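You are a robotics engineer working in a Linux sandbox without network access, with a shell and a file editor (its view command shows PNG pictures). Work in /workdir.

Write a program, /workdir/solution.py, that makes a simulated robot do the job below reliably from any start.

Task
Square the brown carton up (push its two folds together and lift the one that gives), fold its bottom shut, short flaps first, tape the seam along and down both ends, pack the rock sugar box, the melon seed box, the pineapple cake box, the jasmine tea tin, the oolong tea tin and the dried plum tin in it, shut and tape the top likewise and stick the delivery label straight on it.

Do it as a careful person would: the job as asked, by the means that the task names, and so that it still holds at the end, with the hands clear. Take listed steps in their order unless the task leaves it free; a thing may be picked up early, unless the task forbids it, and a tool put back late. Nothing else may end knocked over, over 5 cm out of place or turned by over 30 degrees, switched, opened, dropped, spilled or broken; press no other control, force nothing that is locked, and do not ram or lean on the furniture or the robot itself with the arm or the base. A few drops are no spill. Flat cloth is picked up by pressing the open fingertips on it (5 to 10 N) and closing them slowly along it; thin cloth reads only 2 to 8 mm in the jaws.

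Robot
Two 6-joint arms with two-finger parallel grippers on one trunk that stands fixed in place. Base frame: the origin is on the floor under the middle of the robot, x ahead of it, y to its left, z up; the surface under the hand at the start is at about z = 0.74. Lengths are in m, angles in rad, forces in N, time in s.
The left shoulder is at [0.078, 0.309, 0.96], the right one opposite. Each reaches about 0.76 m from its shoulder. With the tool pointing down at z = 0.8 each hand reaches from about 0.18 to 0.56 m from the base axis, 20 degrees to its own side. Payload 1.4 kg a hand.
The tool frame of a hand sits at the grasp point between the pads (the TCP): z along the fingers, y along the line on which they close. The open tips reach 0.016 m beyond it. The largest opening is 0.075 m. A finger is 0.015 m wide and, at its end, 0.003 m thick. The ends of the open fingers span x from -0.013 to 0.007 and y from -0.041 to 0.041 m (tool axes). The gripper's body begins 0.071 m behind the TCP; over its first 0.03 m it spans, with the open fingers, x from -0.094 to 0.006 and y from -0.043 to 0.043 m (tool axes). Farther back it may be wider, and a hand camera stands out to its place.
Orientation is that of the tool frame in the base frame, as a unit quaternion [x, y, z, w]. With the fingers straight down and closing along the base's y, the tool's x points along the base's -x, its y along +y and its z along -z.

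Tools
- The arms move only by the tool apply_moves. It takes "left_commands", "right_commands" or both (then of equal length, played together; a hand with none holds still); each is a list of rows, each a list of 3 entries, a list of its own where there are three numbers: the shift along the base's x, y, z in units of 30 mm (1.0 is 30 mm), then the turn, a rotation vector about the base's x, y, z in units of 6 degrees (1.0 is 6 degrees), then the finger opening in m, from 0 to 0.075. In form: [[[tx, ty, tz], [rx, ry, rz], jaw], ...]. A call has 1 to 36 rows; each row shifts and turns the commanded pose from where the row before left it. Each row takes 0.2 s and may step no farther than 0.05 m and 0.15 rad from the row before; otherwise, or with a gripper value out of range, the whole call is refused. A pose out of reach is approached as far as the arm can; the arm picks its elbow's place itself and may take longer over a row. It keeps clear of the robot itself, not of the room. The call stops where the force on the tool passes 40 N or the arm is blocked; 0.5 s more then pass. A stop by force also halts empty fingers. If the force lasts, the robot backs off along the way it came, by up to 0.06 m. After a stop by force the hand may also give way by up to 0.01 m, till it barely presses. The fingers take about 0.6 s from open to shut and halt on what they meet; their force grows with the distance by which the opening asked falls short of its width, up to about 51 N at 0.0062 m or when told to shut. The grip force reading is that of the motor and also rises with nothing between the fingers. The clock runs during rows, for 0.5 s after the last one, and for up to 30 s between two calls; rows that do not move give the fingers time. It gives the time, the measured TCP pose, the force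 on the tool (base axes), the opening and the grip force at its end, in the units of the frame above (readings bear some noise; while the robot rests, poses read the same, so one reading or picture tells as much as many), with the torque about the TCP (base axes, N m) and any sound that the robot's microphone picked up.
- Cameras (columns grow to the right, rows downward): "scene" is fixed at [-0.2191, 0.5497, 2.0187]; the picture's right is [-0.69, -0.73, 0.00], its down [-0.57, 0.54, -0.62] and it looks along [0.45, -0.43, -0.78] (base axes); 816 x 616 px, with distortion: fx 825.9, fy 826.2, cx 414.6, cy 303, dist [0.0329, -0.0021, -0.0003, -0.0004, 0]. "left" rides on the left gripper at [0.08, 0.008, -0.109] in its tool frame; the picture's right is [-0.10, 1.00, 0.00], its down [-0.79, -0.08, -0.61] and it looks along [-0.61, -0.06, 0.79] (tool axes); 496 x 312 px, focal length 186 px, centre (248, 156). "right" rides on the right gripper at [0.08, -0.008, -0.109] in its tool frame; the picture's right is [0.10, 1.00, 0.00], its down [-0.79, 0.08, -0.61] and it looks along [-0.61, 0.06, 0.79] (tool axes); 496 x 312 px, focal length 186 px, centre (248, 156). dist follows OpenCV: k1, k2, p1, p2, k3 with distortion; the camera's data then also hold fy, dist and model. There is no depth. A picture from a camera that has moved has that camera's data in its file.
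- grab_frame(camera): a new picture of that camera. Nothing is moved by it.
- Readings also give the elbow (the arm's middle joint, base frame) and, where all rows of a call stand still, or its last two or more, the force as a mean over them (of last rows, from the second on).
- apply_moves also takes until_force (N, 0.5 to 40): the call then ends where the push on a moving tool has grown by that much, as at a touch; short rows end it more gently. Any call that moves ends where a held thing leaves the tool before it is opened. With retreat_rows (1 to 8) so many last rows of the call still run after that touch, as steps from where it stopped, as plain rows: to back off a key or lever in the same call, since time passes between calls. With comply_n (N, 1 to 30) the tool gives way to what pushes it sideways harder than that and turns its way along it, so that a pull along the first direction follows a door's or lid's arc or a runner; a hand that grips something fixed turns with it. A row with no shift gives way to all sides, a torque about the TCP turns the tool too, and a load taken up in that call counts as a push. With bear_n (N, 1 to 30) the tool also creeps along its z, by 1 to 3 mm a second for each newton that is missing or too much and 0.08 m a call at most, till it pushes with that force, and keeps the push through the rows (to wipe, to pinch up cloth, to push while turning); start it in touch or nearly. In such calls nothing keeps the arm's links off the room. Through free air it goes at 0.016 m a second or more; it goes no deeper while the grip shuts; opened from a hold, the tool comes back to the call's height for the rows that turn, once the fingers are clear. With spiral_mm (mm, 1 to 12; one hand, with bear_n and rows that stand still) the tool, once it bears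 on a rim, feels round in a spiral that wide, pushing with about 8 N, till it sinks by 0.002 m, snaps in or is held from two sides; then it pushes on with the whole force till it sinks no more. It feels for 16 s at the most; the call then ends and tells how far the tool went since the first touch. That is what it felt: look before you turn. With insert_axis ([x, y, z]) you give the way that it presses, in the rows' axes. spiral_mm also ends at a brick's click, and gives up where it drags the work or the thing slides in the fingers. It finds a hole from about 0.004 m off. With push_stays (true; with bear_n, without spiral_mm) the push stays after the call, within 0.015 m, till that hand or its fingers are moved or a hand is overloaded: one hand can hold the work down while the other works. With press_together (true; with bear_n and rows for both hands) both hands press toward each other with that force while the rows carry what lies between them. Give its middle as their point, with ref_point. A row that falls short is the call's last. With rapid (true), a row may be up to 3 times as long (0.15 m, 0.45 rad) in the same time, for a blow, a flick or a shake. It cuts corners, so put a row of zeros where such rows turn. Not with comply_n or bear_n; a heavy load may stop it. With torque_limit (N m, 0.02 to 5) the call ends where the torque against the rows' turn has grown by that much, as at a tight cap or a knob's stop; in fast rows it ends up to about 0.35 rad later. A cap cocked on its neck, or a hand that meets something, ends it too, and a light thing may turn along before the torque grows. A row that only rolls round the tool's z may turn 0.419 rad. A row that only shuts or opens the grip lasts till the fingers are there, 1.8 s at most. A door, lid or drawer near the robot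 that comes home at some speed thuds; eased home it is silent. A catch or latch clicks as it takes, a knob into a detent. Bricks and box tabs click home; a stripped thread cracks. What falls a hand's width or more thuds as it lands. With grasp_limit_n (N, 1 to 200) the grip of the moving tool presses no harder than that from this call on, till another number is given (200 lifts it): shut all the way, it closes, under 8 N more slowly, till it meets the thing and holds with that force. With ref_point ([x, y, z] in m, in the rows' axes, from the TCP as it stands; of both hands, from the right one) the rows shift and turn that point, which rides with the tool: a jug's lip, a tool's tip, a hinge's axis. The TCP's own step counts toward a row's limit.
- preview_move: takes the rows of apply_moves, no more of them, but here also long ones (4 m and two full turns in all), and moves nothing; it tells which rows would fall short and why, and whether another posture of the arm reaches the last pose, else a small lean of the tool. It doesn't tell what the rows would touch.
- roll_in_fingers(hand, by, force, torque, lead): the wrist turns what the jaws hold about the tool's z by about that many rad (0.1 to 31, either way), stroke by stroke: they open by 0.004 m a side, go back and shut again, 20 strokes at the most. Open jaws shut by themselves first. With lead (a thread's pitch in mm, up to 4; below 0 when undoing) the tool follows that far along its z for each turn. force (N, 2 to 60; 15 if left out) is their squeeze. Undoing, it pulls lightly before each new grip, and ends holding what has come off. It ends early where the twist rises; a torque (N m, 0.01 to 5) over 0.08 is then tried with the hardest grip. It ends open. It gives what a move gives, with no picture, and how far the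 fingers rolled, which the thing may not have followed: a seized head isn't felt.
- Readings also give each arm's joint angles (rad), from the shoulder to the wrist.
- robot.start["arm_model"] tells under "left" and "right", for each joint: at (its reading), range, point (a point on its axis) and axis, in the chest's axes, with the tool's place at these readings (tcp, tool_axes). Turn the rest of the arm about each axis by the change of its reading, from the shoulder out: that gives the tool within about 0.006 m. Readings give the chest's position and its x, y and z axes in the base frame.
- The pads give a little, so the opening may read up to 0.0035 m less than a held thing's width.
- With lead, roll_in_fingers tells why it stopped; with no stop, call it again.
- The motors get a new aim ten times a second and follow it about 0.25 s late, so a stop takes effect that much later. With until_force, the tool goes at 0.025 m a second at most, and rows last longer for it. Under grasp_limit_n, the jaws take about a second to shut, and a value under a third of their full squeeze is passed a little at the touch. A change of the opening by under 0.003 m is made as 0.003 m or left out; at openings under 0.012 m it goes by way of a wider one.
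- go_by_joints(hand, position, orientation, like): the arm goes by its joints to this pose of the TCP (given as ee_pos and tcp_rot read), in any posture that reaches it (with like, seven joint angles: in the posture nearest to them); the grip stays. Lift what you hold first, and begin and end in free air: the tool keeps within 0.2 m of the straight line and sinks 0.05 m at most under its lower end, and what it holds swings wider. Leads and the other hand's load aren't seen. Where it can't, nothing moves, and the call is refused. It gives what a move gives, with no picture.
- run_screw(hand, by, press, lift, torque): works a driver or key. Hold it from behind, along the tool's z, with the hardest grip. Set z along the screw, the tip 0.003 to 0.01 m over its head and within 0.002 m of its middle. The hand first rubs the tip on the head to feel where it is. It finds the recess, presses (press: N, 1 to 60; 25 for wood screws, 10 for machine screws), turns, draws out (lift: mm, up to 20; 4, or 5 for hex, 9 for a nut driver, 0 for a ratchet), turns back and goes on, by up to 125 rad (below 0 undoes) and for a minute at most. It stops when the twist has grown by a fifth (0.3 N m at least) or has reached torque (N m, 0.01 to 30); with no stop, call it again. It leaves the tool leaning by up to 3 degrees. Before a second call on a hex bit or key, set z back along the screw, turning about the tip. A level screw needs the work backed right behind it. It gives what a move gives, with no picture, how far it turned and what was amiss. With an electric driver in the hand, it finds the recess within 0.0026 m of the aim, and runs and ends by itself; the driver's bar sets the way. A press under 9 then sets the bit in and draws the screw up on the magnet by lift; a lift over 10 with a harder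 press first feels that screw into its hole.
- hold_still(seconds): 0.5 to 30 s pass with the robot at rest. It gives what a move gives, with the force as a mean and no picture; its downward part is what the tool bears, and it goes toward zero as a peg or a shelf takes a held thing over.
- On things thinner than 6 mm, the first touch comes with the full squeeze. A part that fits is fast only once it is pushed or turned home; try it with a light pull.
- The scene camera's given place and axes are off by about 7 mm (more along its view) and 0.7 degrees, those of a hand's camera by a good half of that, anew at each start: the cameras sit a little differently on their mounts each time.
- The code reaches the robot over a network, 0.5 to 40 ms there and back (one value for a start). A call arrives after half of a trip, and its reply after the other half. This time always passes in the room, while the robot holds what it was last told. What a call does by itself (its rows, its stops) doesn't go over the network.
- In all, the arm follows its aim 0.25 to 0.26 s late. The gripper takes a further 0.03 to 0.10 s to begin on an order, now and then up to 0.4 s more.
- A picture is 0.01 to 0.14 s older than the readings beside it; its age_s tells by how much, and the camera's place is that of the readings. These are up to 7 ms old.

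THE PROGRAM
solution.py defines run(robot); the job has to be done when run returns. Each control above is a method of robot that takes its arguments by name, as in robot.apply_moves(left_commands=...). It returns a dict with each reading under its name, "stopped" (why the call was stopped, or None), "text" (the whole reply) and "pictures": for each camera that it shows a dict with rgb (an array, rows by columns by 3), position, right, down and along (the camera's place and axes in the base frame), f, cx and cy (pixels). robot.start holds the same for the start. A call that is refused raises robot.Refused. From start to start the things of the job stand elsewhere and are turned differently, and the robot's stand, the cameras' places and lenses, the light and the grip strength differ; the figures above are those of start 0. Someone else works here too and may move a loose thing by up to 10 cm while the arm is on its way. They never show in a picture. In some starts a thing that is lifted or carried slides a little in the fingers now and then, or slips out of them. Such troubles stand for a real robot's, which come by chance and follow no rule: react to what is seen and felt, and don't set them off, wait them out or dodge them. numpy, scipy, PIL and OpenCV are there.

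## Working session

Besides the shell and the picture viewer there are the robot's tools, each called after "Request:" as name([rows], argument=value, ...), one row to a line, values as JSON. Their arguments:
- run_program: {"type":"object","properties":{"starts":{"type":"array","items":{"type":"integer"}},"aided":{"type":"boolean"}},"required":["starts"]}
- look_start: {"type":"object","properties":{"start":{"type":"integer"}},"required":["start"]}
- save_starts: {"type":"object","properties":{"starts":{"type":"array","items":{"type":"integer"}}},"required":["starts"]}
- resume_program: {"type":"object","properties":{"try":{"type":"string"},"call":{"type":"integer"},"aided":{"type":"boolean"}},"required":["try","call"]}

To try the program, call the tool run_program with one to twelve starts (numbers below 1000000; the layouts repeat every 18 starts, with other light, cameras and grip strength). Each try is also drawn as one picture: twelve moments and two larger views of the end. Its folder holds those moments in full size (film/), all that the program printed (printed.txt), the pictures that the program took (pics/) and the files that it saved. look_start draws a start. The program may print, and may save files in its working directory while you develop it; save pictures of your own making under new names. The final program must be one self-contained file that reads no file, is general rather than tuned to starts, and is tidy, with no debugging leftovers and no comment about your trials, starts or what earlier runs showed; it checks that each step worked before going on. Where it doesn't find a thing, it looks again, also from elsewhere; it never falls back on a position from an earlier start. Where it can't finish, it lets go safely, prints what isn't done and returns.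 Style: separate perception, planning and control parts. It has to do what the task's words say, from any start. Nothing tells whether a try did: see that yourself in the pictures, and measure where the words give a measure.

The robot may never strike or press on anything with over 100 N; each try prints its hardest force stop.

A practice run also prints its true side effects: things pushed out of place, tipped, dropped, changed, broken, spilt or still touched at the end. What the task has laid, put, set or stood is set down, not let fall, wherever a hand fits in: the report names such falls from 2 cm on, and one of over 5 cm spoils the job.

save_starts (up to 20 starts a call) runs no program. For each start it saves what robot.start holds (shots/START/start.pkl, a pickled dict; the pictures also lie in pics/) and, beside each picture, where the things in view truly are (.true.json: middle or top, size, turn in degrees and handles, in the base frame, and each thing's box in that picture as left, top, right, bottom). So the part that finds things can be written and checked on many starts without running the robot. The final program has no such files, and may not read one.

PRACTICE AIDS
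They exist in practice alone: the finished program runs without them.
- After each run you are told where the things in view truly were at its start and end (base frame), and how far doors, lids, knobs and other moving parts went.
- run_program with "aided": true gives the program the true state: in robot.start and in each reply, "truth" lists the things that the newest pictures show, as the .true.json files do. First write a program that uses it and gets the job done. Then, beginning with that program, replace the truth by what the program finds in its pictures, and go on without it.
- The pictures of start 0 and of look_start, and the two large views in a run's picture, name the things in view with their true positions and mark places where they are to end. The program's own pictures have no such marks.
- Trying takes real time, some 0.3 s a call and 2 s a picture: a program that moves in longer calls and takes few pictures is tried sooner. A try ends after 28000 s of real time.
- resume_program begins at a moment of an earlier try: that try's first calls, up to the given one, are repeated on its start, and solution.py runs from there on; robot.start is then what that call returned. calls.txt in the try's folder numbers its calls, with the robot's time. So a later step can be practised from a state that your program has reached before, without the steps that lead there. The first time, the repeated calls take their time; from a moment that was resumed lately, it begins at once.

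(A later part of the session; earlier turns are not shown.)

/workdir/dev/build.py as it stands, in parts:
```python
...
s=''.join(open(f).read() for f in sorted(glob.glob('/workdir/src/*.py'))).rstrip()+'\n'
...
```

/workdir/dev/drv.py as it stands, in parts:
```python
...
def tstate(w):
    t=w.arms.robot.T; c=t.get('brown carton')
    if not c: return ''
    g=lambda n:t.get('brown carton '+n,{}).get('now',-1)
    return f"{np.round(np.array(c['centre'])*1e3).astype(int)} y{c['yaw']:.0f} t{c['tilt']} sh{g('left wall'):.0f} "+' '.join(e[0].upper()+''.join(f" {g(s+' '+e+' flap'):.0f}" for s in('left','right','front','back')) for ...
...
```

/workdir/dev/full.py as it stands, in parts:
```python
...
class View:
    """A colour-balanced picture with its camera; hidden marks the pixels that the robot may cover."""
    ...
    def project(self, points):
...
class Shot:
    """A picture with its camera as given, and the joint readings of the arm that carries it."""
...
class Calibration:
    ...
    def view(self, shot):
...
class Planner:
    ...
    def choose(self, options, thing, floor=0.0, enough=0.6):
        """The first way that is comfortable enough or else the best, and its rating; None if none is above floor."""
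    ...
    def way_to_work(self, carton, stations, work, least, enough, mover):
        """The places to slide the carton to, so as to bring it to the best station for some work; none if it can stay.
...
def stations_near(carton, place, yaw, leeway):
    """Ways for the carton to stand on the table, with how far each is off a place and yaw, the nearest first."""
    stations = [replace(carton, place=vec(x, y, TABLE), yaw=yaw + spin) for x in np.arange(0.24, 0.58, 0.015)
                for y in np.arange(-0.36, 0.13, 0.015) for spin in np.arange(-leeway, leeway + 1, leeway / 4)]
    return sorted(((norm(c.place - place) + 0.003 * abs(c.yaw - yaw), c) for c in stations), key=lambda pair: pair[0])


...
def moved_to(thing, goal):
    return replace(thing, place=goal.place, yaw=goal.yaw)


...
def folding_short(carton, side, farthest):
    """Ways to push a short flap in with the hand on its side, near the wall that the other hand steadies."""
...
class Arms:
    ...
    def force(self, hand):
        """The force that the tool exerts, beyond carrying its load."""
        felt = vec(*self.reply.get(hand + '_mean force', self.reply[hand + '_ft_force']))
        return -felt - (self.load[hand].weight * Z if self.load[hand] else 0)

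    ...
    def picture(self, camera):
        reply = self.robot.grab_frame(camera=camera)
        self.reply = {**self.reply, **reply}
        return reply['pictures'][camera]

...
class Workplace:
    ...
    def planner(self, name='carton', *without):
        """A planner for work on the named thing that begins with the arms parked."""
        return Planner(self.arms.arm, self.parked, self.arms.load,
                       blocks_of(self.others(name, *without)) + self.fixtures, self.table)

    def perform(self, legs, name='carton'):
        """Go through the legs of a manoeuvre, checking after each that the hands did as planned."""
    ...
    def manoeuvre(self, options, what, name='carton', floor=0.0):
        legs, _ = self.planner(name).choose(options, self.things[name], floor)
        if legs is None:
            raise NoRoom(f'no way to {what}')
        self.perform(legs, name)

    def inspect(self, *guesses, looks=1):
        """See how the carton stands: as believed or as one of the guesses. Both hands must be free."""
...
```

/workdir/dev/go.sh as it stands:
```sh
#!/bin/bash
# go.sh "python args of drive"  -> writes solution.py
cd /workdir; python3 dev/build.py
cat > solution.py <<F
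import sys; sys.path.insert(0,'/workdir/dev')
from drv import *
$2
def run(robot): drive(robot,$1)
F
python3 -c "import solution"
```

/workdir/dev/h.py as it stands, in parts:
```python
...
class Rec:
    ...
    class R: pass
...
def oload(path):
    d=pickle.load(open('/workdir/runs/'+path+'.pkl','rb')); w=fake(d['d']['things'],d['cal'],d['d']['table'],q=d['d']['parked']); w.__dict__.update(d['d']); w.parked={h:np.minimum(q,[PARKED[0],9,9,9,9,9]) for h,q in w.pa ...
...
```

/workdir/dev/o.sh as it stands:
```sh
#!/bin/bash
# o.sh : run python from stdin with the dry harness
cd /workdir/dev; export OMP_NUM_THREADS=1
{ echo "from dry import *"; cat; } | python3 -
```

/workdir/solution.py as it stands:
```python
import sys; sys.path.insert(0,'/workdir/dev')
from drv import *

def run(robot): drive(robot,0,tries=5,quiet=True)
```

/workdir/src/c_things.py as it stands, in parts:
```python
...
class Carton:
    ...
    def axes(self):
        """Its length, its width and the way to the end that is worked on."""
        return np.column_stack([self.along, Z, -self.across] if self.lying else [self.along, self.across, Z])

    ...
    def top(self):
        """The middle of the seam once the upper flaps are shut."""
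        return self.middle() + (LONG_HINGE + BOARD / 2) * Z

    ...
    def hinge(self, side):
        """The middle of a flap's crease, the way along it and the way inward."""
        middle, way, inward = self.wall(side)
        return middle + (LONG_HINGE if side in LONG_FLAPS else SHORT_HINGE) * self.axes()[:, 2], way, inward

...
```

View /workdir/runs/122_start82/film.png

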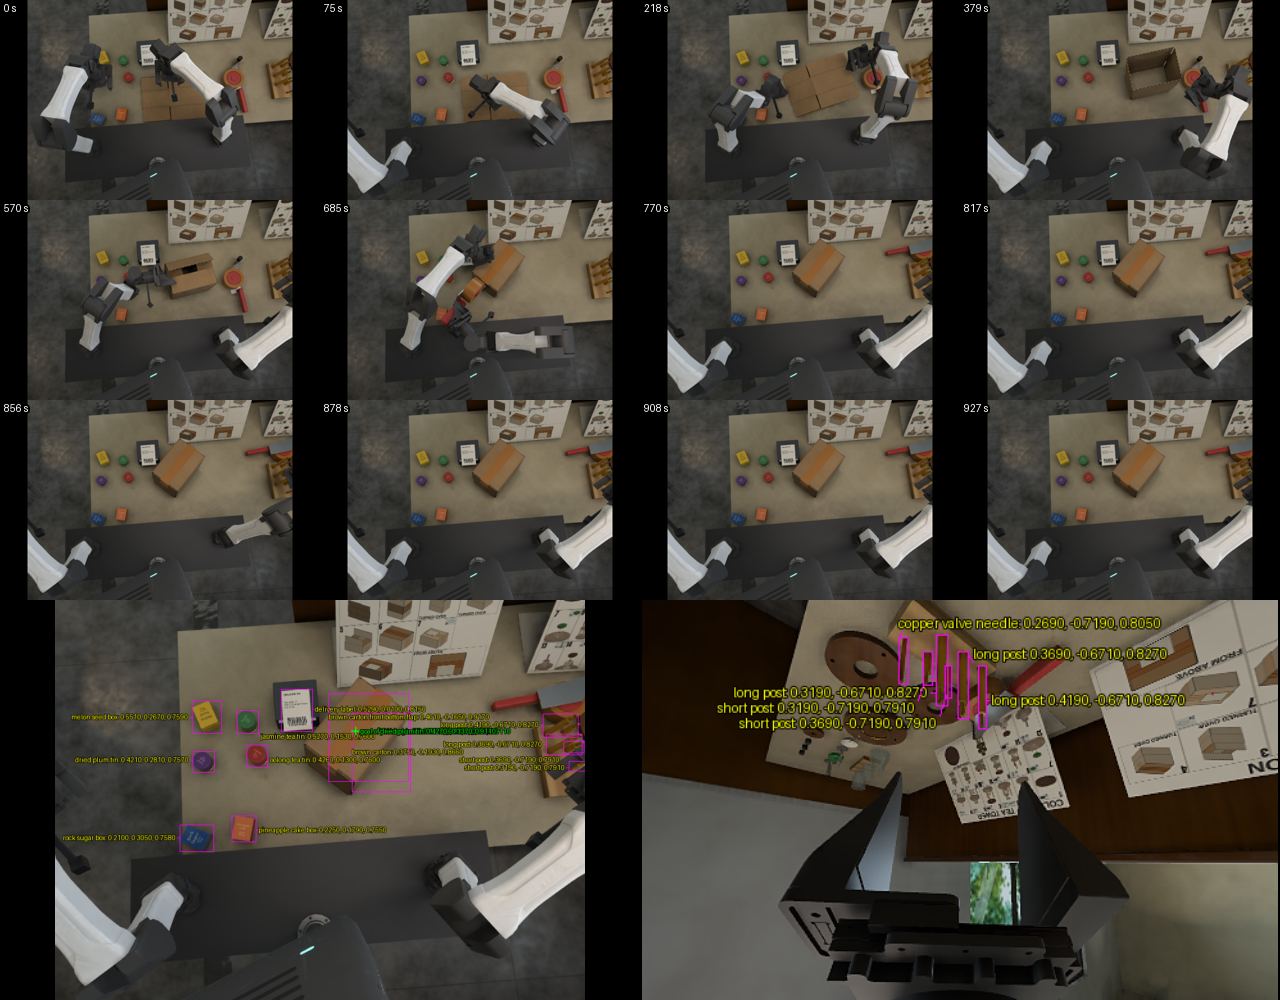

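```bash
cd /workdir; grep -A26 "^2 stand_up" runs/122_start79/log.txt | cut -c1-200; echo; grep -A12 "^2 stand_up" runs/122_start85/log.txt | cut -c1-200; echo; grep -h "at leg 8 of 13" -B1 runs/1{14,18,20}_start*/log.txt | cut -c1-170; cat dev/pic.py
```

```text
2 stand_up call 179 cpu 1 [ 312 -104  866] y-103 t90 sh94 B 0 0 0 0 T 0 -0 -1 2
   6 [ 313 -104  866] y-102 t90 sh91 B 0 0 -1 0 T 0 -0 -1 2 r e[-3  0  0] F[ 1  1 -1]
   at leg 8 of 13 [342 -88 866] y-98 t90 sh80 B 0 3 -3 0 T 0 -1 -1 2 [-21. -43.  57.] 0.0
Trying again: stopped in row 21 (right hand): the force on the tool passed its limit at 42 N (the readings are from after the stop).
   recover at call 189 [342 -88 866] y-98 t90 sh80 B 0 3 -3 0 T 0 -1 -1 2
   saw [345 -74 866] y-100 sh79 0 0 0 0 | true [345 -78 866] y-99 t90 sh78 B 0 3 -1 0 T 0 -1 -7 1
   6 [342 -78 866] y-99 t90 sh79 B 0 3 -2 0 T 0 -1 -7 1 r e[ 4  6 -4] F[-1  1 -1]
   at leg 8 of 13 [351 -73 866] y-99 t90 sh113 B 0 16 -4 0 T 0 -1 -7 1 [ 22. -23.  33.] 0.0
Trying again: the right hand is not where it should be.
   recover at call 227 [351 -73 866] y-99 t90 sh113 B 0 16 -4 0 T 0 -1 -7 1
   saw [348 -12 866] y-98 sh91 0 6 0 0 | true [346 -16 866] y-98 t90 sh91 B 0 4 -1 0 T 1 -1 -7 1
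Trying again: there is no room to work on the carton.
   recover at call 245 [346 -16 866] y-98 t90 sh91 B 0 4 -1 0 T 1 -1 -7 1
   saw [348 -12 866] y-98 sh92 0 0 0 0 | true [346 -16 866] y-98 t90 sh91 B 0 4 -1 0 T 1 -1 -7 1
Trying again: there is no room to work on the carton.
   recover at call 255 [346 -16 866] y-98 t90 sh91 B 0 4 -1 0 T 1 -1 -7 1
   saw [349 -12 866] y-98 sh92 0 0 0 0 | true [346 -16 866] y-98 t90 sh91 B 0 4 -1 0 T 1 -1 -7 1
TROUBLE in 3 there is no room to work on the carton | way_to_work:1612 < make_room:3004 < fold_short_flaps:3041 call 266

2 stand_up call 154 cpu 2 [ 319 -142  866] y-88 t90 sh92 B 0 0 0 0 T 0 -0 1 0
   6 [ 319 -142  866] y-88 t90 sh91 B 0 0 -2 0 T 0 -0 0 0 r e[-1  0 -1] F[-1  1  0]
   at leg 8 of 13 [ 345 -118  866] y-83 t90 sh79 B 0 4 -3 0 T 0 -0 0 0 [  1. -43.  61.] 0.0
Trying again: stopped in row 24 (right hand): the force on the tool passed its limit at 41 N (the readings are from after the stop).
   recover at call 167 [ 345 -118  866] y-83 t90 sh79 B 0 4 -3 0 T 0 -0 0 0
   saw [ 343 -114  866] y-83 sh78 0 0 0 0 | true [ 345 -112  866] y-83 t90 sh77 B 0 4 -1 0 T 0 -0 -8 0
   6 [ 342 -111  866] y-83 t90 sh78 B 0 4 -2 0 T 0 -0 -7 0 r e[ 2  6 -5] F[0 1 0]
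   9 [ 343 -110  866] y-83 t90 sh87 B 0 86 -2 0 T 0 -0 -8 0 r e[ 1  8 -8] F[0 0 1]
   saw [ 342 -117  866] y-84 sh88 0 75 0 0 | true [ 343 -112  866] y-84 t90 sh88 B 0 86 -1 0 T 0 -0 -8 0
   6 [ 342 -115  866] y-83 t90 sh87 B 0 86 -0 0 T 0 -0 -7 0 l e[-1 -2  0] F[ 1 -1  0]
   9 [ 345 -113  866] y-83 t90 sh92 B 92 86 -1 0 T 0 -0 -7 0 l e[ 0 -2 -8] F[-1  1  0]
   saw [ 342 -115  866] y-83 sh92 92 73 0 0 | true [ 345 -113  866] y-83 t90 sh92 B 92 86 0 0 T 0 -0 -8 0
3 fold_short_flaps call 230 cpu 6 [ 345 -113  866] y-83 t90 sh92 B 92 86 0 0 T 0 -0 -8 0

   6 [ 313 -137  866] y-89 t90 sh88 B 0 84 -2 0 T 0 -0 -0 2 l e[2 1 3] F[-1 -1  0]
   at leg 8 of 13 [ 315 -140  866] y-91 t90 sh87 B 27 84 -2 0 T 0 -0 -0 2 [-3. 41. 30.] 0.0
--
   6 [ 284 -211  866] y-91 t90 sh87 B 0 81 -2 0 T 0 0 -0 2 l e[-1  1 -1] F[0 0 0]
   at leg 8 of 13 [ 284 -214  866] y-93 t90 sh87 B 26 81 -2 -0 T 0 0 -0 2 [-2. 37. 30.] 0.0
--
   6 [ 314 -144  866] y-86 t90 sh88 B 0 83 -2 0 T 0 -0 -0 2 l e[0 3 1] F[1 0 0]
   at leg 8 of 13 [ 316 -148  866] y-87 t90 sh87 B 27 83 -2 0 T 0 -0 -0 2 [-8. 42. 31.] 0.0
--
   6 [ 312 -144  866] y-91 t90 sh87 B 0 85 -2 0 T 0 -0 -0 2 l e[ 0  5 -1] F[1 0 0]
   at leg 8 of 13 [ 314 -148  866] y-92 t90 sh87 B 26 85 -2 0 T 0 -0 -0 2 [-5. 40. 30.] 0.0
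"""pic.py RUN call... : the pictures grabbed at these calls"""
import sys,glob,cv2,numpy as np,os
r='/workdir/runs/'+sys.argv[1]
calls=[int(l.split()[0]) for l in open(r+'/calls.txt') if 'grab_frame' in l]
fs=sorted(glob.glob(r+'/pics/*.png'),key=lambda f:int(os.path.basename(f).split('_')[0])); fs=[f for f in fs if not os.path.basename(f).startswith('000')]
print(len(calls),len(fs)); ims=[]
for c in sys.argv[2:]:
    f=fs[np.argmin(np.abs(np.array(calls)-int(c)))]; im=cv2.imread(f)
    im=cv2.resize(im[100:500,90:726],(496,312),interpolation=cv2.INTER_AREA) if 'scene' in f else im[::-1,::-1].copy()
    cv2.putText(im,c+' '+os.path.basename(f),(3,14),0,0.45,(0,255,255)); ims.append(im)
ims+=[ims[0]*0]*(-len(ims)%3)
cv2.imwrite('/workdir/v/a.png',np.vstack([np.hstack(ims[i:i+3]) for i in range(0,len(ims),3)]))
```

```bash
cd /workdir; dev/o.sh <<'E'
import glob
def which(n):
    w=oload(n+'/2'); c=w.carton; P=w.planner()
    route=P.way_to_work(c,stations_near(c,MIDDLE+0.03*Y,-88,25),lambda c:[(folding_short(c,s,135),c) for s in (RIGHT,LEFT)],0,0.35,P)
    if route: c=moved_to(c,route[-1])
    out=[]
    for side in (RIGHT,LEFT):
        opts=list(folding_short(c,side,135)); l,r=P.choose(opts,c); i=[k for k,o in enumerate(opts) if o is l][0]
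        out.append(f"{side[0]} pitch {(50,70,35,95)[i//6]} flip {i//3%2} slant {(20,30,None)[i%3]} r {r:.2f}")
    log=open(f'/workdir/runs/{n}/log.txt').read()
    print(n,c.place[:2].round(3),round(c.yaw),round(c.shear),'moved' if route else '',*out,'JAM' if 'at leg 8 of 13' in log else '')
for f in sorted(glob.glob('/workdir/runs/12[02]_start*/2.pkl')): which(f[14:-6])
E
```

```text
120_start64 [ 0.371 -0.176] -89 92  r pitch 50 flip 0 slant 30 r 0.50 l pitch 70 flip 0 slant None r 0.72 
120_start65 [ 0.39  -0.105] -88 84 moved r pitch 50 flip 0 slant 30 r 0.50 l pitch 50 flip 0 slant None r 1.00 
120_start66 [ 0.394 -0.096] -90 91  r pitch 50 flip 0 slant 30 r 0.50 l pitch 50 flip 0 slant None r 1.00 
120_start68 [ 0.379 -0.179] -88 92  r pitch 50 flip 0 slant 30 r 0.50 l pitch 70 flip 0 slant None r 0.83 
120_start71 [ 0.378 -0.102] -99 94  r pitch 50 flip 0 slant 30 r 0.50 l pitch 50 flip 0 slant None r 1.00 
120_start72 [ 0.39  -0.128] -88 90  r pitch 50 flip 0 slant 30 r 0.50 l pitch 50 flip 0 slant None r 1.00 
120_start73 [ 0.391 -0.141] -91 91  r pitch 50 flip 0 slant 30 r 0.50 l pitch 50 flip 0 slant None r 1.00 JAM
120_start74 [ 0.37  -0.094] -99 95  r pitch 50 flip 0 slant 30 r 0.50 l pitch 50 flip 0 slant None r 1.00 
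120_start75 [ 0.395 -0.146] -90 91  r pitch 50 flip 0 slant 30 r 0.50 l pitch 50 flip 0 slant None r 0.90 
120_start76 [ 0.415 -0.159] -101 91  r pitch 50 flip 0 slant 30 r 0.50 l pitch 50 flip 0 slant 30 r 0.31 
120_start77 [ 0.386 -0.141] -88 93  r pitch 50 flip 0 slant 30 r 0.50 l pitch 50 flip 0 slant None r 0.82 
120_start78 [ 0.399 -0.149] -99 99  r pitch 50 flip 0 slant 30 r 0.50 l pitch 50 flip 0 slant 30 r 0.50 
122_start79 [ 0.389 -0.112] -103 94  r pitch 50 flip 0 slant 30 r 0.50 l pitch 50 flip 0 slant 30 r 0.50 JAM
122_start80 [ 0.39 -0.11] -96 93  r pitch 50 flip 0 slant 30 r 0.50 l pitch 50 flip 0 slant None r 1.00 
122_start81 [ 0.39  -0.105] -88 91 moved r pitch 50 flip 0 slant 30 r 0.50 l pitch 50 flip 0 slant None r 1.00 
122_start82 [ 0.376 -0.196] -81 87  r pitch 50 flip 0 slant 30 r 0.50 l pitch 95 flip 1 slant None r 0.65 
122_start83 [ 0.367 -0.146] -95 94  r pitch 50 flip 0 slant 30 r 0.50 l pitch 50 flip 0 slant None r 1.00 
122_start84 [ 0.399 -0.099] -90 89  r pitch 50 flip 0 slant 30 r 0.50 l pitch 50 flip 0 slant None r 1.00 
122_start85 [ 0.394 -0.139] -88 92  r pitch 50 flip 0 slant 30 r 0.50 l pitch 50 flip 0 slant None r 1.00 JAM
122_start86 [ 0.376 -0.173] -89 91  r pitch 50 flip 0 slant 30 r 0.50 l pitch 70 flip 0 slant None r 0.91 
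122_start87 [ 0.381 -0.109] -96 94  r pitch 50 flip 0 slant 30 r 0.50 l pitch 50 flip 0 slant None r 1.00 
122_start88 [ 0.395 -0.134] -90 93  r pitch 50 flip 0 slant 30 r 0.50 l pitch 50 flip 0 slant None r 1.00 
122_start89 [ 0.372 -0.147] -96 97  r pitch 50 flip 0 slant 30 r 0.50 l pitch 50 flip 0 slant None r 0.94 
122_start90 [ 0.385 -0.167] -81 84  r pitch 50 flip 0 slant 30 r 0.50 l pitch 70 flip 0 slant None r 0.78 
```

```bash
cd /workdir; cat > dev/xj.py <<'E'
from drv import *
from tp import sheet
def jam(side,upto=9):
  def exp(w,a):
    c=w.carton; legs=w.planner().choose(folding_short(c,side,135),c)[0]
    w.perform(legs[:8]); w.shots=[]; ims=[]
    def shot(tag):
        r=a.picture(side); s=a.picture(SCENE); o=a.picture(OTHER[side])
        v=w.eyes.calibration.view(Shot(SCENE,View.of(s),None)); m=v.project(c.top()[None])[0].astype(int)
        im=np.pad(s['rgb'],((200,200),(200,200),(0,0)))[m[1]+200-104:m[1]+200+104,m[0]+200-150:m[0]+200+150]
        ims.append(np.hstack([r['rgb'][::-1,::-1],o['rgb'][::-1,::-1],cv2.resize(im,(450,312))])); print(tag,tstate(w))
    shot('start')
    try:
      for i,x in enumerate(legs[8].chains[side]):
        a.go(side,x,rows=4); e=a.tip(side)-x.point; F=a.force(side)
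        print(i,'tip',np.round((a.tip(side)-c.hinge(side)[0])@c.axes()*1e3),'e',np.round(e@c.axes()*1e3),'F',np.round(F@c.axes()),'other F',np.round(a.force(OTHER[side])@c.axes()))
        if i in (1,2,3): shot(i)
    finally: cv2.imwrite('sheet.png',np.vstack(ims)[:,:,::-1])
  return exp
E
dev/go.sh "[jam(RIGHT)],'122_start85/2',verbose=0" "from xj import *"; sed -n 110,185p src/c_things.py
```

```text
@dataclass
class Carton:
    """The carton, with its length along yaw (to the robot's right) and place under its middle.

    The flaps are those of the end that is worked on: it is up, or toward the robot where the carton
    lies. The other end is taped shut or has its flaps straight. Shear is 90 where it is square.
    """
    place: np.ndarray
    yaw: float
    lying: bool = False
    taped: bool = False
    shear: float = 90.0
    flaps: dict = field(default_factory=UNFOLDED.copy)

    @property
    def along(self):
        return heading(self.yaw)

    @property
    def across(self):
        return heading(self.yaw + 90)

    def point(self, along=0.0, across=0.0, up=0.0):
        return self.place + along * self.along + across * self.across + up * Z

    def axes(self):
        """Its length, its width and the way to the end that is worked on."""
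        return np.column_stack([self.along, Z, -self.across] if self.lying else [self.along, self.across, Z])

    def middle(self):
        if self.lying:
            return self.point(up=HALF_WIDTH * sin(self.shear) + BOARD / 2)
        return self.point(up=LONG_HINGE + (BOARD / 2 if self.taped else FLAP))

    def is_shut(self):
        return bool(min(self.flaps.values()) > 72)

    def balance(self):
        """The centre of mass of the empty carton."""
        return self.middle() + 0.014 * (self.taped - self.is_shut()) * self.axes()[:, 2]

    def top(self):
        """The middle of the seam once the upper flaps are shut."""
        return self.middle() + (LONG_HINGE + BOARD / 2) * Z

    def tape_spots(self):
        """For the top and for each end: points that the tape has to cover, and the way that they face."""
        parts = [(self.top() + np.linspace(-0.1, 0.1, 9)[:, None] * self.along, Z)]
        for out in (self.along, -self.along):
            parts.append((self.top() + (HALF_LENGTH + BOARD / 2) * out - np.linspace(0.012, 0.04, 5)[:, None] * Z, out))
        return parts

    def wall(self, side):
        """The middle of a wall, the way along it and the way inward."""
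        length, width, end = self.axes().T
        slant = cos(self.shear) * length + sin(self.shear) * width
        offset, way = {NEAR: (-HALF_WIDTH * slant, length), FAR: (HALF_WIDTH * slant, -length),
                       LEFT: (-HALF_LENGTH * length, -slant), RIGHT: (HALF_LENGTH * length, slant)}[side]
        return self.middle() + offset, way, np.cross(end, way)

    def hinge(self, side):
        """The middle of a flap's crease, the way along it and the way inward."""
        middle, way, inward = self.wall(side)
        return middle + (LONG_HINGE if side in LONG_FLAPS else SHORT_HINGE) * self.axes()[:, 2], way, inward

    def hull(self):
        upper = FLAP * cos(min(90, *self.flaps.values()))
        lower = 0 if self.taped else FLAP
        half = vec(HALF_LENGTH + HALF_WIDTH * abs(cos(self.shear)), HALF_WIDTH, LONG_HINGE + (upper + lower) / 2)
        return Block(self.middle() + (upper - lower) / 2 * self.axes()[:, 2], half + BOARD / 2, self.axes())

    def flattened(self):
        """The lying carton pressed flat about its left fold."""
        return FlatCarton(self.point(FlatCarton.size[0] / 2 - HALF_LENGTH - HALF_WIDTH * cos(self.shear)), self.yaw)

    def with_flaps(self, **angles):
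```

Request:
resume_program(try="122_start85", call=154, aided=true)

```text
start 85: the program ran to its end; ended at 391 s after 29 calls; force stops 1, the hardest at 44 N; side effects: tea carton front bottom is still touched; picture: runs/123_start85/film.png
truly, at the start (base frame, m): brown carton middle [0.419, -0.168, 0.742], turned -73.0 degrees; rock sugar box middle [0.283, 0.184, 0.758], turned 61.0 degrees; brown carton inside top [0.376, -0.181, 0.818], turned -73.0 degrees; melon seed box middle [0.382, 0.164, 0.759], turned 44.0 degrees; pineapple cake box middle [0.508, 0.206, 0.755], turned -53.0 degrees; jasmine tea tin middle [0.289, 0.022, 0.76], turned -49.0 degrees; oolong tea tin middle [0.515, 0.065, 0.76], turned 126.0 degrees; dried plum tin middle [0.636, 0.137, 0.757], turned 70.0 degrees; delivery label middle [0.672, -0.091, 0.815], turned -119.0 degrees; brown carton left bottom flap middle [0.328, -0.159, 0.748], turned to 0.0 degrees (shut 90.0, open 0.0); brown carton front bottom flap middle [0.334, -0.194, 0.742], turned to 0.0 degrees (shut 90.0, open 0.0); brown carton left wall middle [0.409, -0.135, 0.748], turned to 2.0 degrees (shut 90.0, open 0.0); brown carton back bottom flap middle [0.377, -0.337, 0.751], turned to 0.0 degrees (shut 90.0, open 0.0); brown carton left top flap middle [0.49, -0.11, 0.748], turned to 0.0 degrees (shut 90.0, open 0.0); brown carton front top flap middle [0.504, -0.143, 0.742], turned to 0.0 degrees (shut 90.0, open 0.0); brown carton back wall middle [0.462, -0.312, 0.751], turned to 178.0 degrees (shut 90.0, open 0.0)
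truly, at the end (base frame, m): brown carton middle [0.344, -0.118, 0.866], turned -83.0 degrees; rock sugar box middle [0.283, 0.184, 0.758], turned 61.0 degrees; brown carton inside top [0.42, -0.108, 0.911], turned -83.0 degrees; pineapple cake box middle [0.508, 0.206, 0.755], turned -53.0 degrees; jasmine tea tin middle [0.43, 0.223, 0.76], turned 1.0 degrees; oolong tea tin middle [0.515, 0.065, 0.76], turned 126.0 degrees; dried plum tin middle [0.636, 0.137, 0.757], turned 70.0 degrees; delivery label middle [0.672, -0.091, 0.815], turned -119.0 degrees; brown carton front bottom flap middle [0.342, -0.118, 0.954], turned to -3.0 degrees (shut 90.0, open 0.0); brown carton right bottom flap middle [0.434, -0.231, 0.951], turned to 3.8 degrees (shut 90.0, open 0.0); brown carton left bottom flap middle [0.407, -0.012, 0.951], turned to 0.0 degrees (shut 90.0, open 0.0); brown carton right wall middle [0.435, -0.234, 0.867], turned to 78.5 degrees (shut 90.0, open 0.0); brown carton left wall middle [0.407, -0.012, 0.866], turned to 78.5 degrees (shut 90.0, open 0.0); brown carton back bottom flap middle [0.497, -0.128, 0.956], turned to 0.0 degrees (shut 90.0, open 0.0); brown carton right top flap middle [0.435, -0.234, 0.782], turned to -0.2 degrees (shut 90.0, open 0.0); brown carton front top flap middle [0.338, -0.119, 0.778], turned to -11.4 degrees (shut 90.0, open 0.0)
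truly, parts that move: brown carton left bottom flap turns from 90 (shut) to 0 (open) degrees: 0 at the start, 0 to 0 on the way, 0 at the end; brown carton front bottom flap turns from 90 (shut) to 0 (open) degrees: 0 at the start, -3 to 0.1 on the way, -3 at the end; brown carton left wall turns from 90 (shut) to 0 (open) degrees: 2 at the start, 2 to 135 on the way, 78.5 at the end; brown carton back bottom flap turns from 90 (shut) to 0 (open) degrees: 0 at the start, 0 to 0 on the way, 0 at the end; brown carton left top flap turns from 90 (shut) to 0 (open) degrees: 0 at the start, 0 to 0 on the way, 0 at the end; brown carton front top flap turns from 90 (shut) to 0 (open) degrees: 0 at the start, -11.4 to 3.5 on the way, -11.4 at the end; brown carton back wall turns from 90 (shut) to 0 (open) degrees: 178 at the start, 45 to 178 on the way, 101.2 at the end; brown carton back top flap turns from 90 (shut) to 0 (open) degrees: 0 at the start, 0 to 1 on the way, 1 at the end
start [ 323 -134  866] y-87 t90 sh87 B 0 13 -1 0 T 0 -0 -1 0
0 tip [-16. -36.  38.] e [31.  2.  4.] F [-13.   4. -11.] other F [ 7. -1. -4.]
1 tip [-12. -32.  28.] e [42. -6.  8.] F [-15.   4. -13.] other F [ 9. -1. -6.]
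1 [ 336 -124  865] y-84 t90 sh82 B 0 4 -2 0 T 0 -0 -1 0
2 tip [ -7. -32.  23.] e [51. -6. 20.] F [-14.   4. -20.] other F [ 6. -2. -3.]
2 [ 339 -122  865] y-84 t89 sh81 B 0 4 -2 0 T 0 -0 -1 0
3 tip [ -4. -24.  19.] e [51.  2. 35.] F [-13.   3. -26.] other F [ 6. -2. -3.]
3 [ 345 -119  862] y-83 t88 sh79 B 0 4 -2 0 T 0 -0 -1 0
4 tip [ -4. -24.  17.] e [46.  1. 48.] F [-10.   6. -34.] other F [ 4. -4. -4.]
TROUBLE in exp stopped in row 4 (right hand): the force on the tool passed its limit at 44 N (the readings are from after the stop) | go:2535 call 183 recovered at []
```

View /workdir/runs/123_start85/sheet.png

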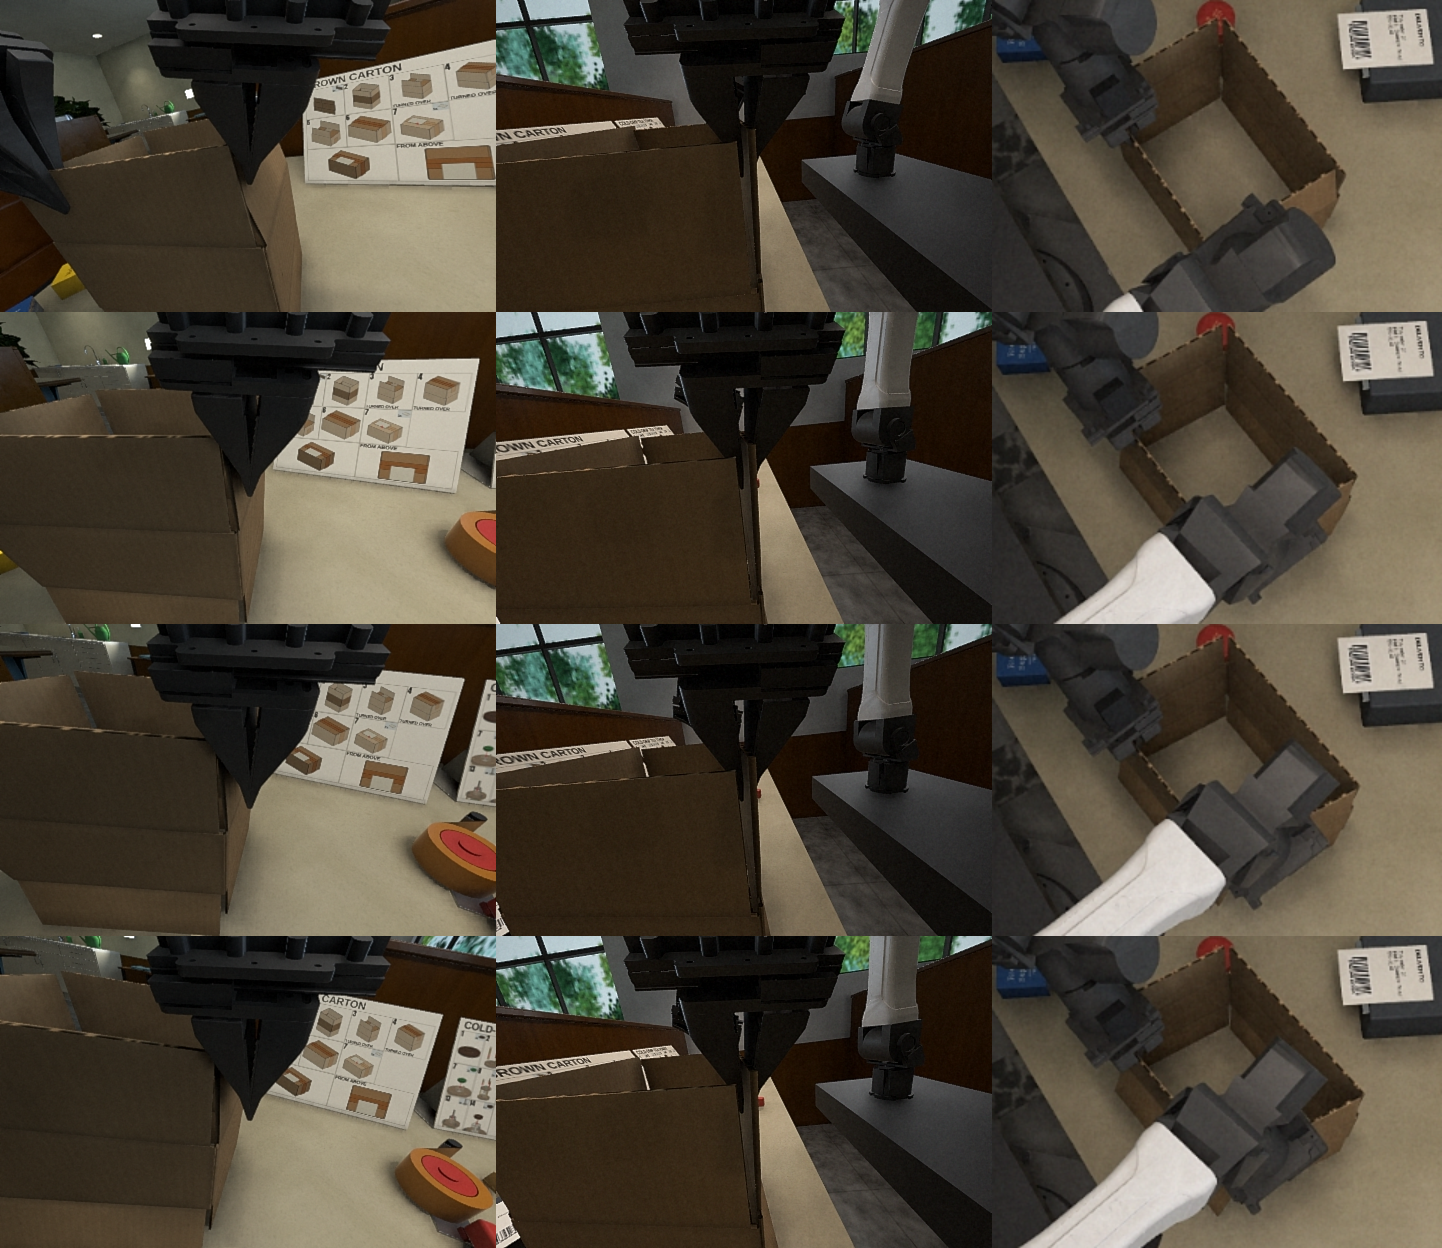

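```bash
cd /workdir; grep -E "^2 stand" runs/120_start73/log.txt | cut -c1-60; cat > dev/xj.py <<'E'
from drv import *
def first(w,a):
    w.manoeuvre(folding_short(w.carton,RIGHT,135),'x'); w.inspect()
def jam(side,at=(2,4,5,6)):
  def exp(w,a):
    c=w.carton; legs=w.planner().choose(folding_short(c,side,135),c)[0]
    w.perform(legs[:7]); w.shots=[]; ims=[]
    def shot(tag):
        r=a.picture(side); s=a.picture(SCENE); o=a.picture(OTHER[side])
        v=w.eyes.calibration.view(Shot(SCENE,View.of(s),None)); m=v.project(c.top()[None])[0].astype(int)
        im=np.pad(s['rgb'],((200,200),(200,200),(0,0)))[m[1]+200-104:m[1]+200+104,m[0]+200-150:m[0]+200+150]
        ims.append(np.hstack([r['rgb'][::-1,::-1],o['rgb'][::-1,::-1],cv2.resize(im,(450,312))])); print(tag,tstate(w))
    try:
      for i,x in enumerate(legs[7].chains[side]+legs[8].chains[side][:2]):
        a.go(side,x,rows=4); e=a.tip(side)-x.point; F=a.force(side)
        print(i,'tip',np.round((a.tip(side)-c.hinge(side)[0])@c.axes()*1e3),'e',np.round(e@c.axes()*1e3),'F',np.round(F@c.axes()),'other F',np.round(a.force(OTHER[side])@c.axes()))
        if i in at: shot(i)
    finally: cv2.imwrite('sheet.png',np.vstack(ims)[:,:,::-1])
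  return exp
E
dev/go.sh "[first,jam(LEFT)],'120_start73/2',verbose=1" "from xj import *"; dev/o.sh <<'E'
w=oload('122_start85/2'); c=replace(w.carton,shear=90)
pts=np.vstack([FINGER_CORNERS*vec(1,s,1) for s in(1,-1)])
from scipy.spatial import ConvexHull
H=ConvexHull(pts); surf=np.vstack([ (np.random.dirichlet([.3]*3,400)@pts[s]) for s in H.simplices])
for side in (RIGHT,LEFT):
  for k,legs in enumerate(list(folding_short(c,side,135))[:3]):
    out=[]
    for x in legs[7].chains[side]+legs[8].chains[side]:
        P=(x.p+surf@x.R.T-c.hinge(NEAR)[0])@c.axes(); m=(P[:,2]<0.077)&(abs(P[:,0])<0.112)
        out.append((round(1e3*(P[m,1].min()-0.00175)),round(1e3*(2*HALF_WIDTH-P[m,1].max()-0.00175))) if m.any() else None)
    print(side,k,*out)
E
```

```text
2 stand_up call 162 cpu 2 [ 316 -144  866] y-91 t90 sh91 B 0
right 0 None (6, 106) (6, 104) (4, 101) (2, 97) (15, 74) (28, 48) (32, 43) (31, 43) (31, 43) (31, 43)
right 1 None (1, 111) (0, 109) (-2, 108) (-6, 105) (5, 85) (16, 62) (17, 54) (16, 54) (16, 54) (16, 54)
right 2 None (28, 108) (25, 106) (22, 102) (30, 83) (39, 65) (50, 50) (50, 50) (50, 50) (50, 50) (50, 50)
left 0 None (6, 106) (6, 103) (4, 101) (2, 97) (15, 74) (28, 48) (32, 43) (31, 43) (31, 43) (31, 43)
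left 1 None (1, 111) (0, 109) (-2, 108) (-6, 105) (5, 85) (16, 62) (17, 54) (16, 54) (16, 54) (16, 54)
left 2 None (28, 108) (26, 105) (22, 102) (30, 83) (39, 65) (50, 50) (50, 50) (50, 50) (50, 50) (50, 50)
```

Request:
resume_program(try="120_start73", call=162, aided=true)

```text
start 73: the program ran to its end; ended at 470 s after 48 calls; force stops 1, the hardest at 40 N; side effects: tea carton left bottom is still touched; tea carton front bottom is still touched; picture: runs/124_start73/film.png
truly, at the start (base frame, m): rock sugar box middle [0.599, 0.136, 0.758], turned -101.0 degrees; brown carton inside top [0.371, -0.141, 0.818], turned -114.0 degrees; melon seed box middle [0.479, 0.181, 0.759], turned 26.0 degrees; pineapple cake box middle [0.694, 0.06, 0.755], turned 163.0 degrees; jasmine tea tin middle [0.327, 0.125, 0.76], turned 53.0 degrees; oolong tea tin middle [0.43, 0.081, 0.76], turned -174.0 degrees; dried plum tin middle [0.57, 0.036, 0.757], turned 80.0 degrees; delivery label middle [0.633, -0.088, 0.815], turned -98.0 degrees; brown carton back bottom flap middle [0.269, -0.261, 0.751], turned to 0.0 degrees (shut 90.0, open 0.0); brown carton front bottom flap middle [0.33, -0.124, 0.742], turned to 0.0 degrees (shut 90.0, open 0.0); brown carton left bottom flap middle [0.348, -0.093, 0.748], turned to 0.0 degrees (shut 90.0, open 0.0); brown carton back wall middle [0.351, -0.297, 0.751], turned to 178.0 degrees (shut 90.0, open 0.0); brown carton left wall middle [0.426, -0.127, 0.748], turned to 2.0 degrees (shut 90.0, open 0.0); brown carton back top flap middle [0.432, -0.333, 0.751], turned to 0.0 degrees (shut 90.0, open 0.0); brown carton front top flap middle [0.493, -0.196, 0.742], turned to 0.0 degrees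 (shut 90.0, open 0.0); brown carton left top flap middle [0.503, -0.162, 0.748], turned to 0.0 degrees (shut 90.0, open 0.0)
truly, at the end (base frame, m): brown carton middle [0.315, -0.149, 0.866], turned -92.0 degrees; rock sugar box middle [0.599, 0.136, 0.758], turned -101.0 degrees; brown carton inside top [0.392, -0.152, 0.911], turned -92.0 degrees; melon seed box middle [0.479, 0.181, 0.759], turned 26.0 degrees; pineapple cake box middle [0.694, 0.06, 0.755], turned 163.0 degrees; jasmine tea tin middle [0.327, 0.125, 0.76], turned 53.0 degrees; oolong tea tin middle [0.43, 0.081, 0.76], turned -174.0 degrees; delivery label middle [0.633, -0.088, 0.815], turned -98.0 degrees; brown carton left bottom flap middle [0.395, -0.055, 0.949], turned to 18.3 degrees (shut 90.0, open 0.0); brown carton front bottom flap middle [0.314, -0.149, 0.955], turned to -1.9 degrees (shut 90.0, open 0.0); brown carton left wall middle [0.395, -0.043, 0.866], turned to 87.4 degrees (shut 90.0, open 0.0); brown carton right bottom flap middle [0.391, -0.229, 0.916], turned to 86.1 degrees (shut 90.0, open 0.0); brown carton right wall middle [0.388, -0.267, 0.866], turned to 87.4 degrees (shut 90.0, open 0.0); brown carton left top flap middle [0.395, -0.043, 0.782], turned to 0.0 degrees (shut 90.0, open 0.0); brown carton back bottom flap middle [0.468, -0.161, 0.955], turned to 0.0 degrees (shut 90.0, open 0.0); brown carton back wall middle [0.468, -0.161, 0.866], turned to 92.6 degrees (shut 90.0, open 0.0)
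truly, parts that move: brown carton back bottom flap turns from 90 (shut) to 0 (open) degrees: 0 at the start, 0 to 0 on the way, 0 at the end; brown carton front bottom flap turns from 90 (shut) to 0 (open) degrees: 0 at the start, -2.6 to 0.1 on the way, -1.9 at the end; brown carton left bottom flap turns from 90 (shut) to 0 (open) degrees: 0 at the start, 0 to 18.3 on the way, 18.3 at the end; brown carton back wall turns from 90 (shut) to 0 (open) degrees: 178 at the start, 45 to 178 on the way, 92.6 at the end; brown carton left wall turns from 90 (shut) to 0 (open) degrees: 2 at the start, 2 to 135 on the way, 87.4 at the end; brown carton back top flap turns from 90 (shut) to 0 (open) degrees: 0 at the start, 0 to 3 on the way, 1.4 at the end; brown carton front top flap turns from 90 (shut) to 0 (open) degrees: 0 at the start, -0.6 to 5.3 on the way, -0 at the end; brown carton left top flap turns from 90 (shut) to 0 (open) degrees: 0 at the start, 0 to 0 on the way, 0 at the end
   6 [ 316 -144  866] y-91 t90 sh91 B 0 -0 -2 0 T 0 -0 -0 1 r e[-1 -1  1] F[-1  2 -1]
   9 [ 316 -144  866] y-91 t90 sh87 B 0 -0 -2 0 T 0 -0 -0 1 r e[-1  0 -2] F[1 0 0]
   saw [ 315 -143  866] y-90 sh88 0 84 0 0 | true [ 315 -144  866] y-91 t90 sh87 B 0 86 -2 0 T 0 -0 -0 1
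first  call 184 cpu 1 [ 315 -144  866] y-91 t90 sh87 B 0 86 -2 0 T 0 -0 -0 1
   6 [ 313 -145  866] y-90 t90 sh87 B 0 86 -2 0 T 0 -0 -0 1 l e[0 4 1] F[ 0 -2  0]
0 tip [-13. -43.  60.] e [-0. -3. -0.] F [ 0.  1. -0.] other F [ 0. -0. -3.]
1 tip [  1. -41.  62.] e [ 3. -1.  1.] F [ 1. -1. -0.] other F [ 0. -0. -3.]
2 tip [  6. -44.  57.] e [-1. -4. -3.] F [ 3.  1. -0.] other F [-1.  0. -3.]
2 [ 313 -145  866] y-90 t90 sh87 B 9 86 -2 0 T 0 -0 -0 1
3 tip [ 11. -43.  48.] e [-6. -3. -9.] F [ 4.  1. -1.] other F [-2. -0. -3.]
4 tip [ 11. -29.  32.] e [-20.  -3. -18.] F [7. 1. 0.] other F [-4.  1. -4.]
4 [ 314 -148  866] y-91 t90 sh87 B 14 86 -2 0 T 0 -0 -0 1
5 tip [  9. -19.  15.] e [-35.  -6. -24.] F [ 8.  2. -0.] other F [-3. -1. -6.]
5 [ 315 -149  866] y-92 t90 sh87 B 13 86 -2 0 T 0 -0 -0 1
6 tip [  9. -10.   7.] e [-43. -10. -19.] F [ 7.  1. -4.] other F [-5.  0. -4.]
6 [ 315 -149  866] y-92 t90 sh87 B 18 86 -2 0 T 0 -0 -0 1
exp  call 210 cpu 0 [ 315 -149  866] y-92 t90 sh87 B 18 86 -2 0 T 0 -0 -0 1
DONE recovered at []
```

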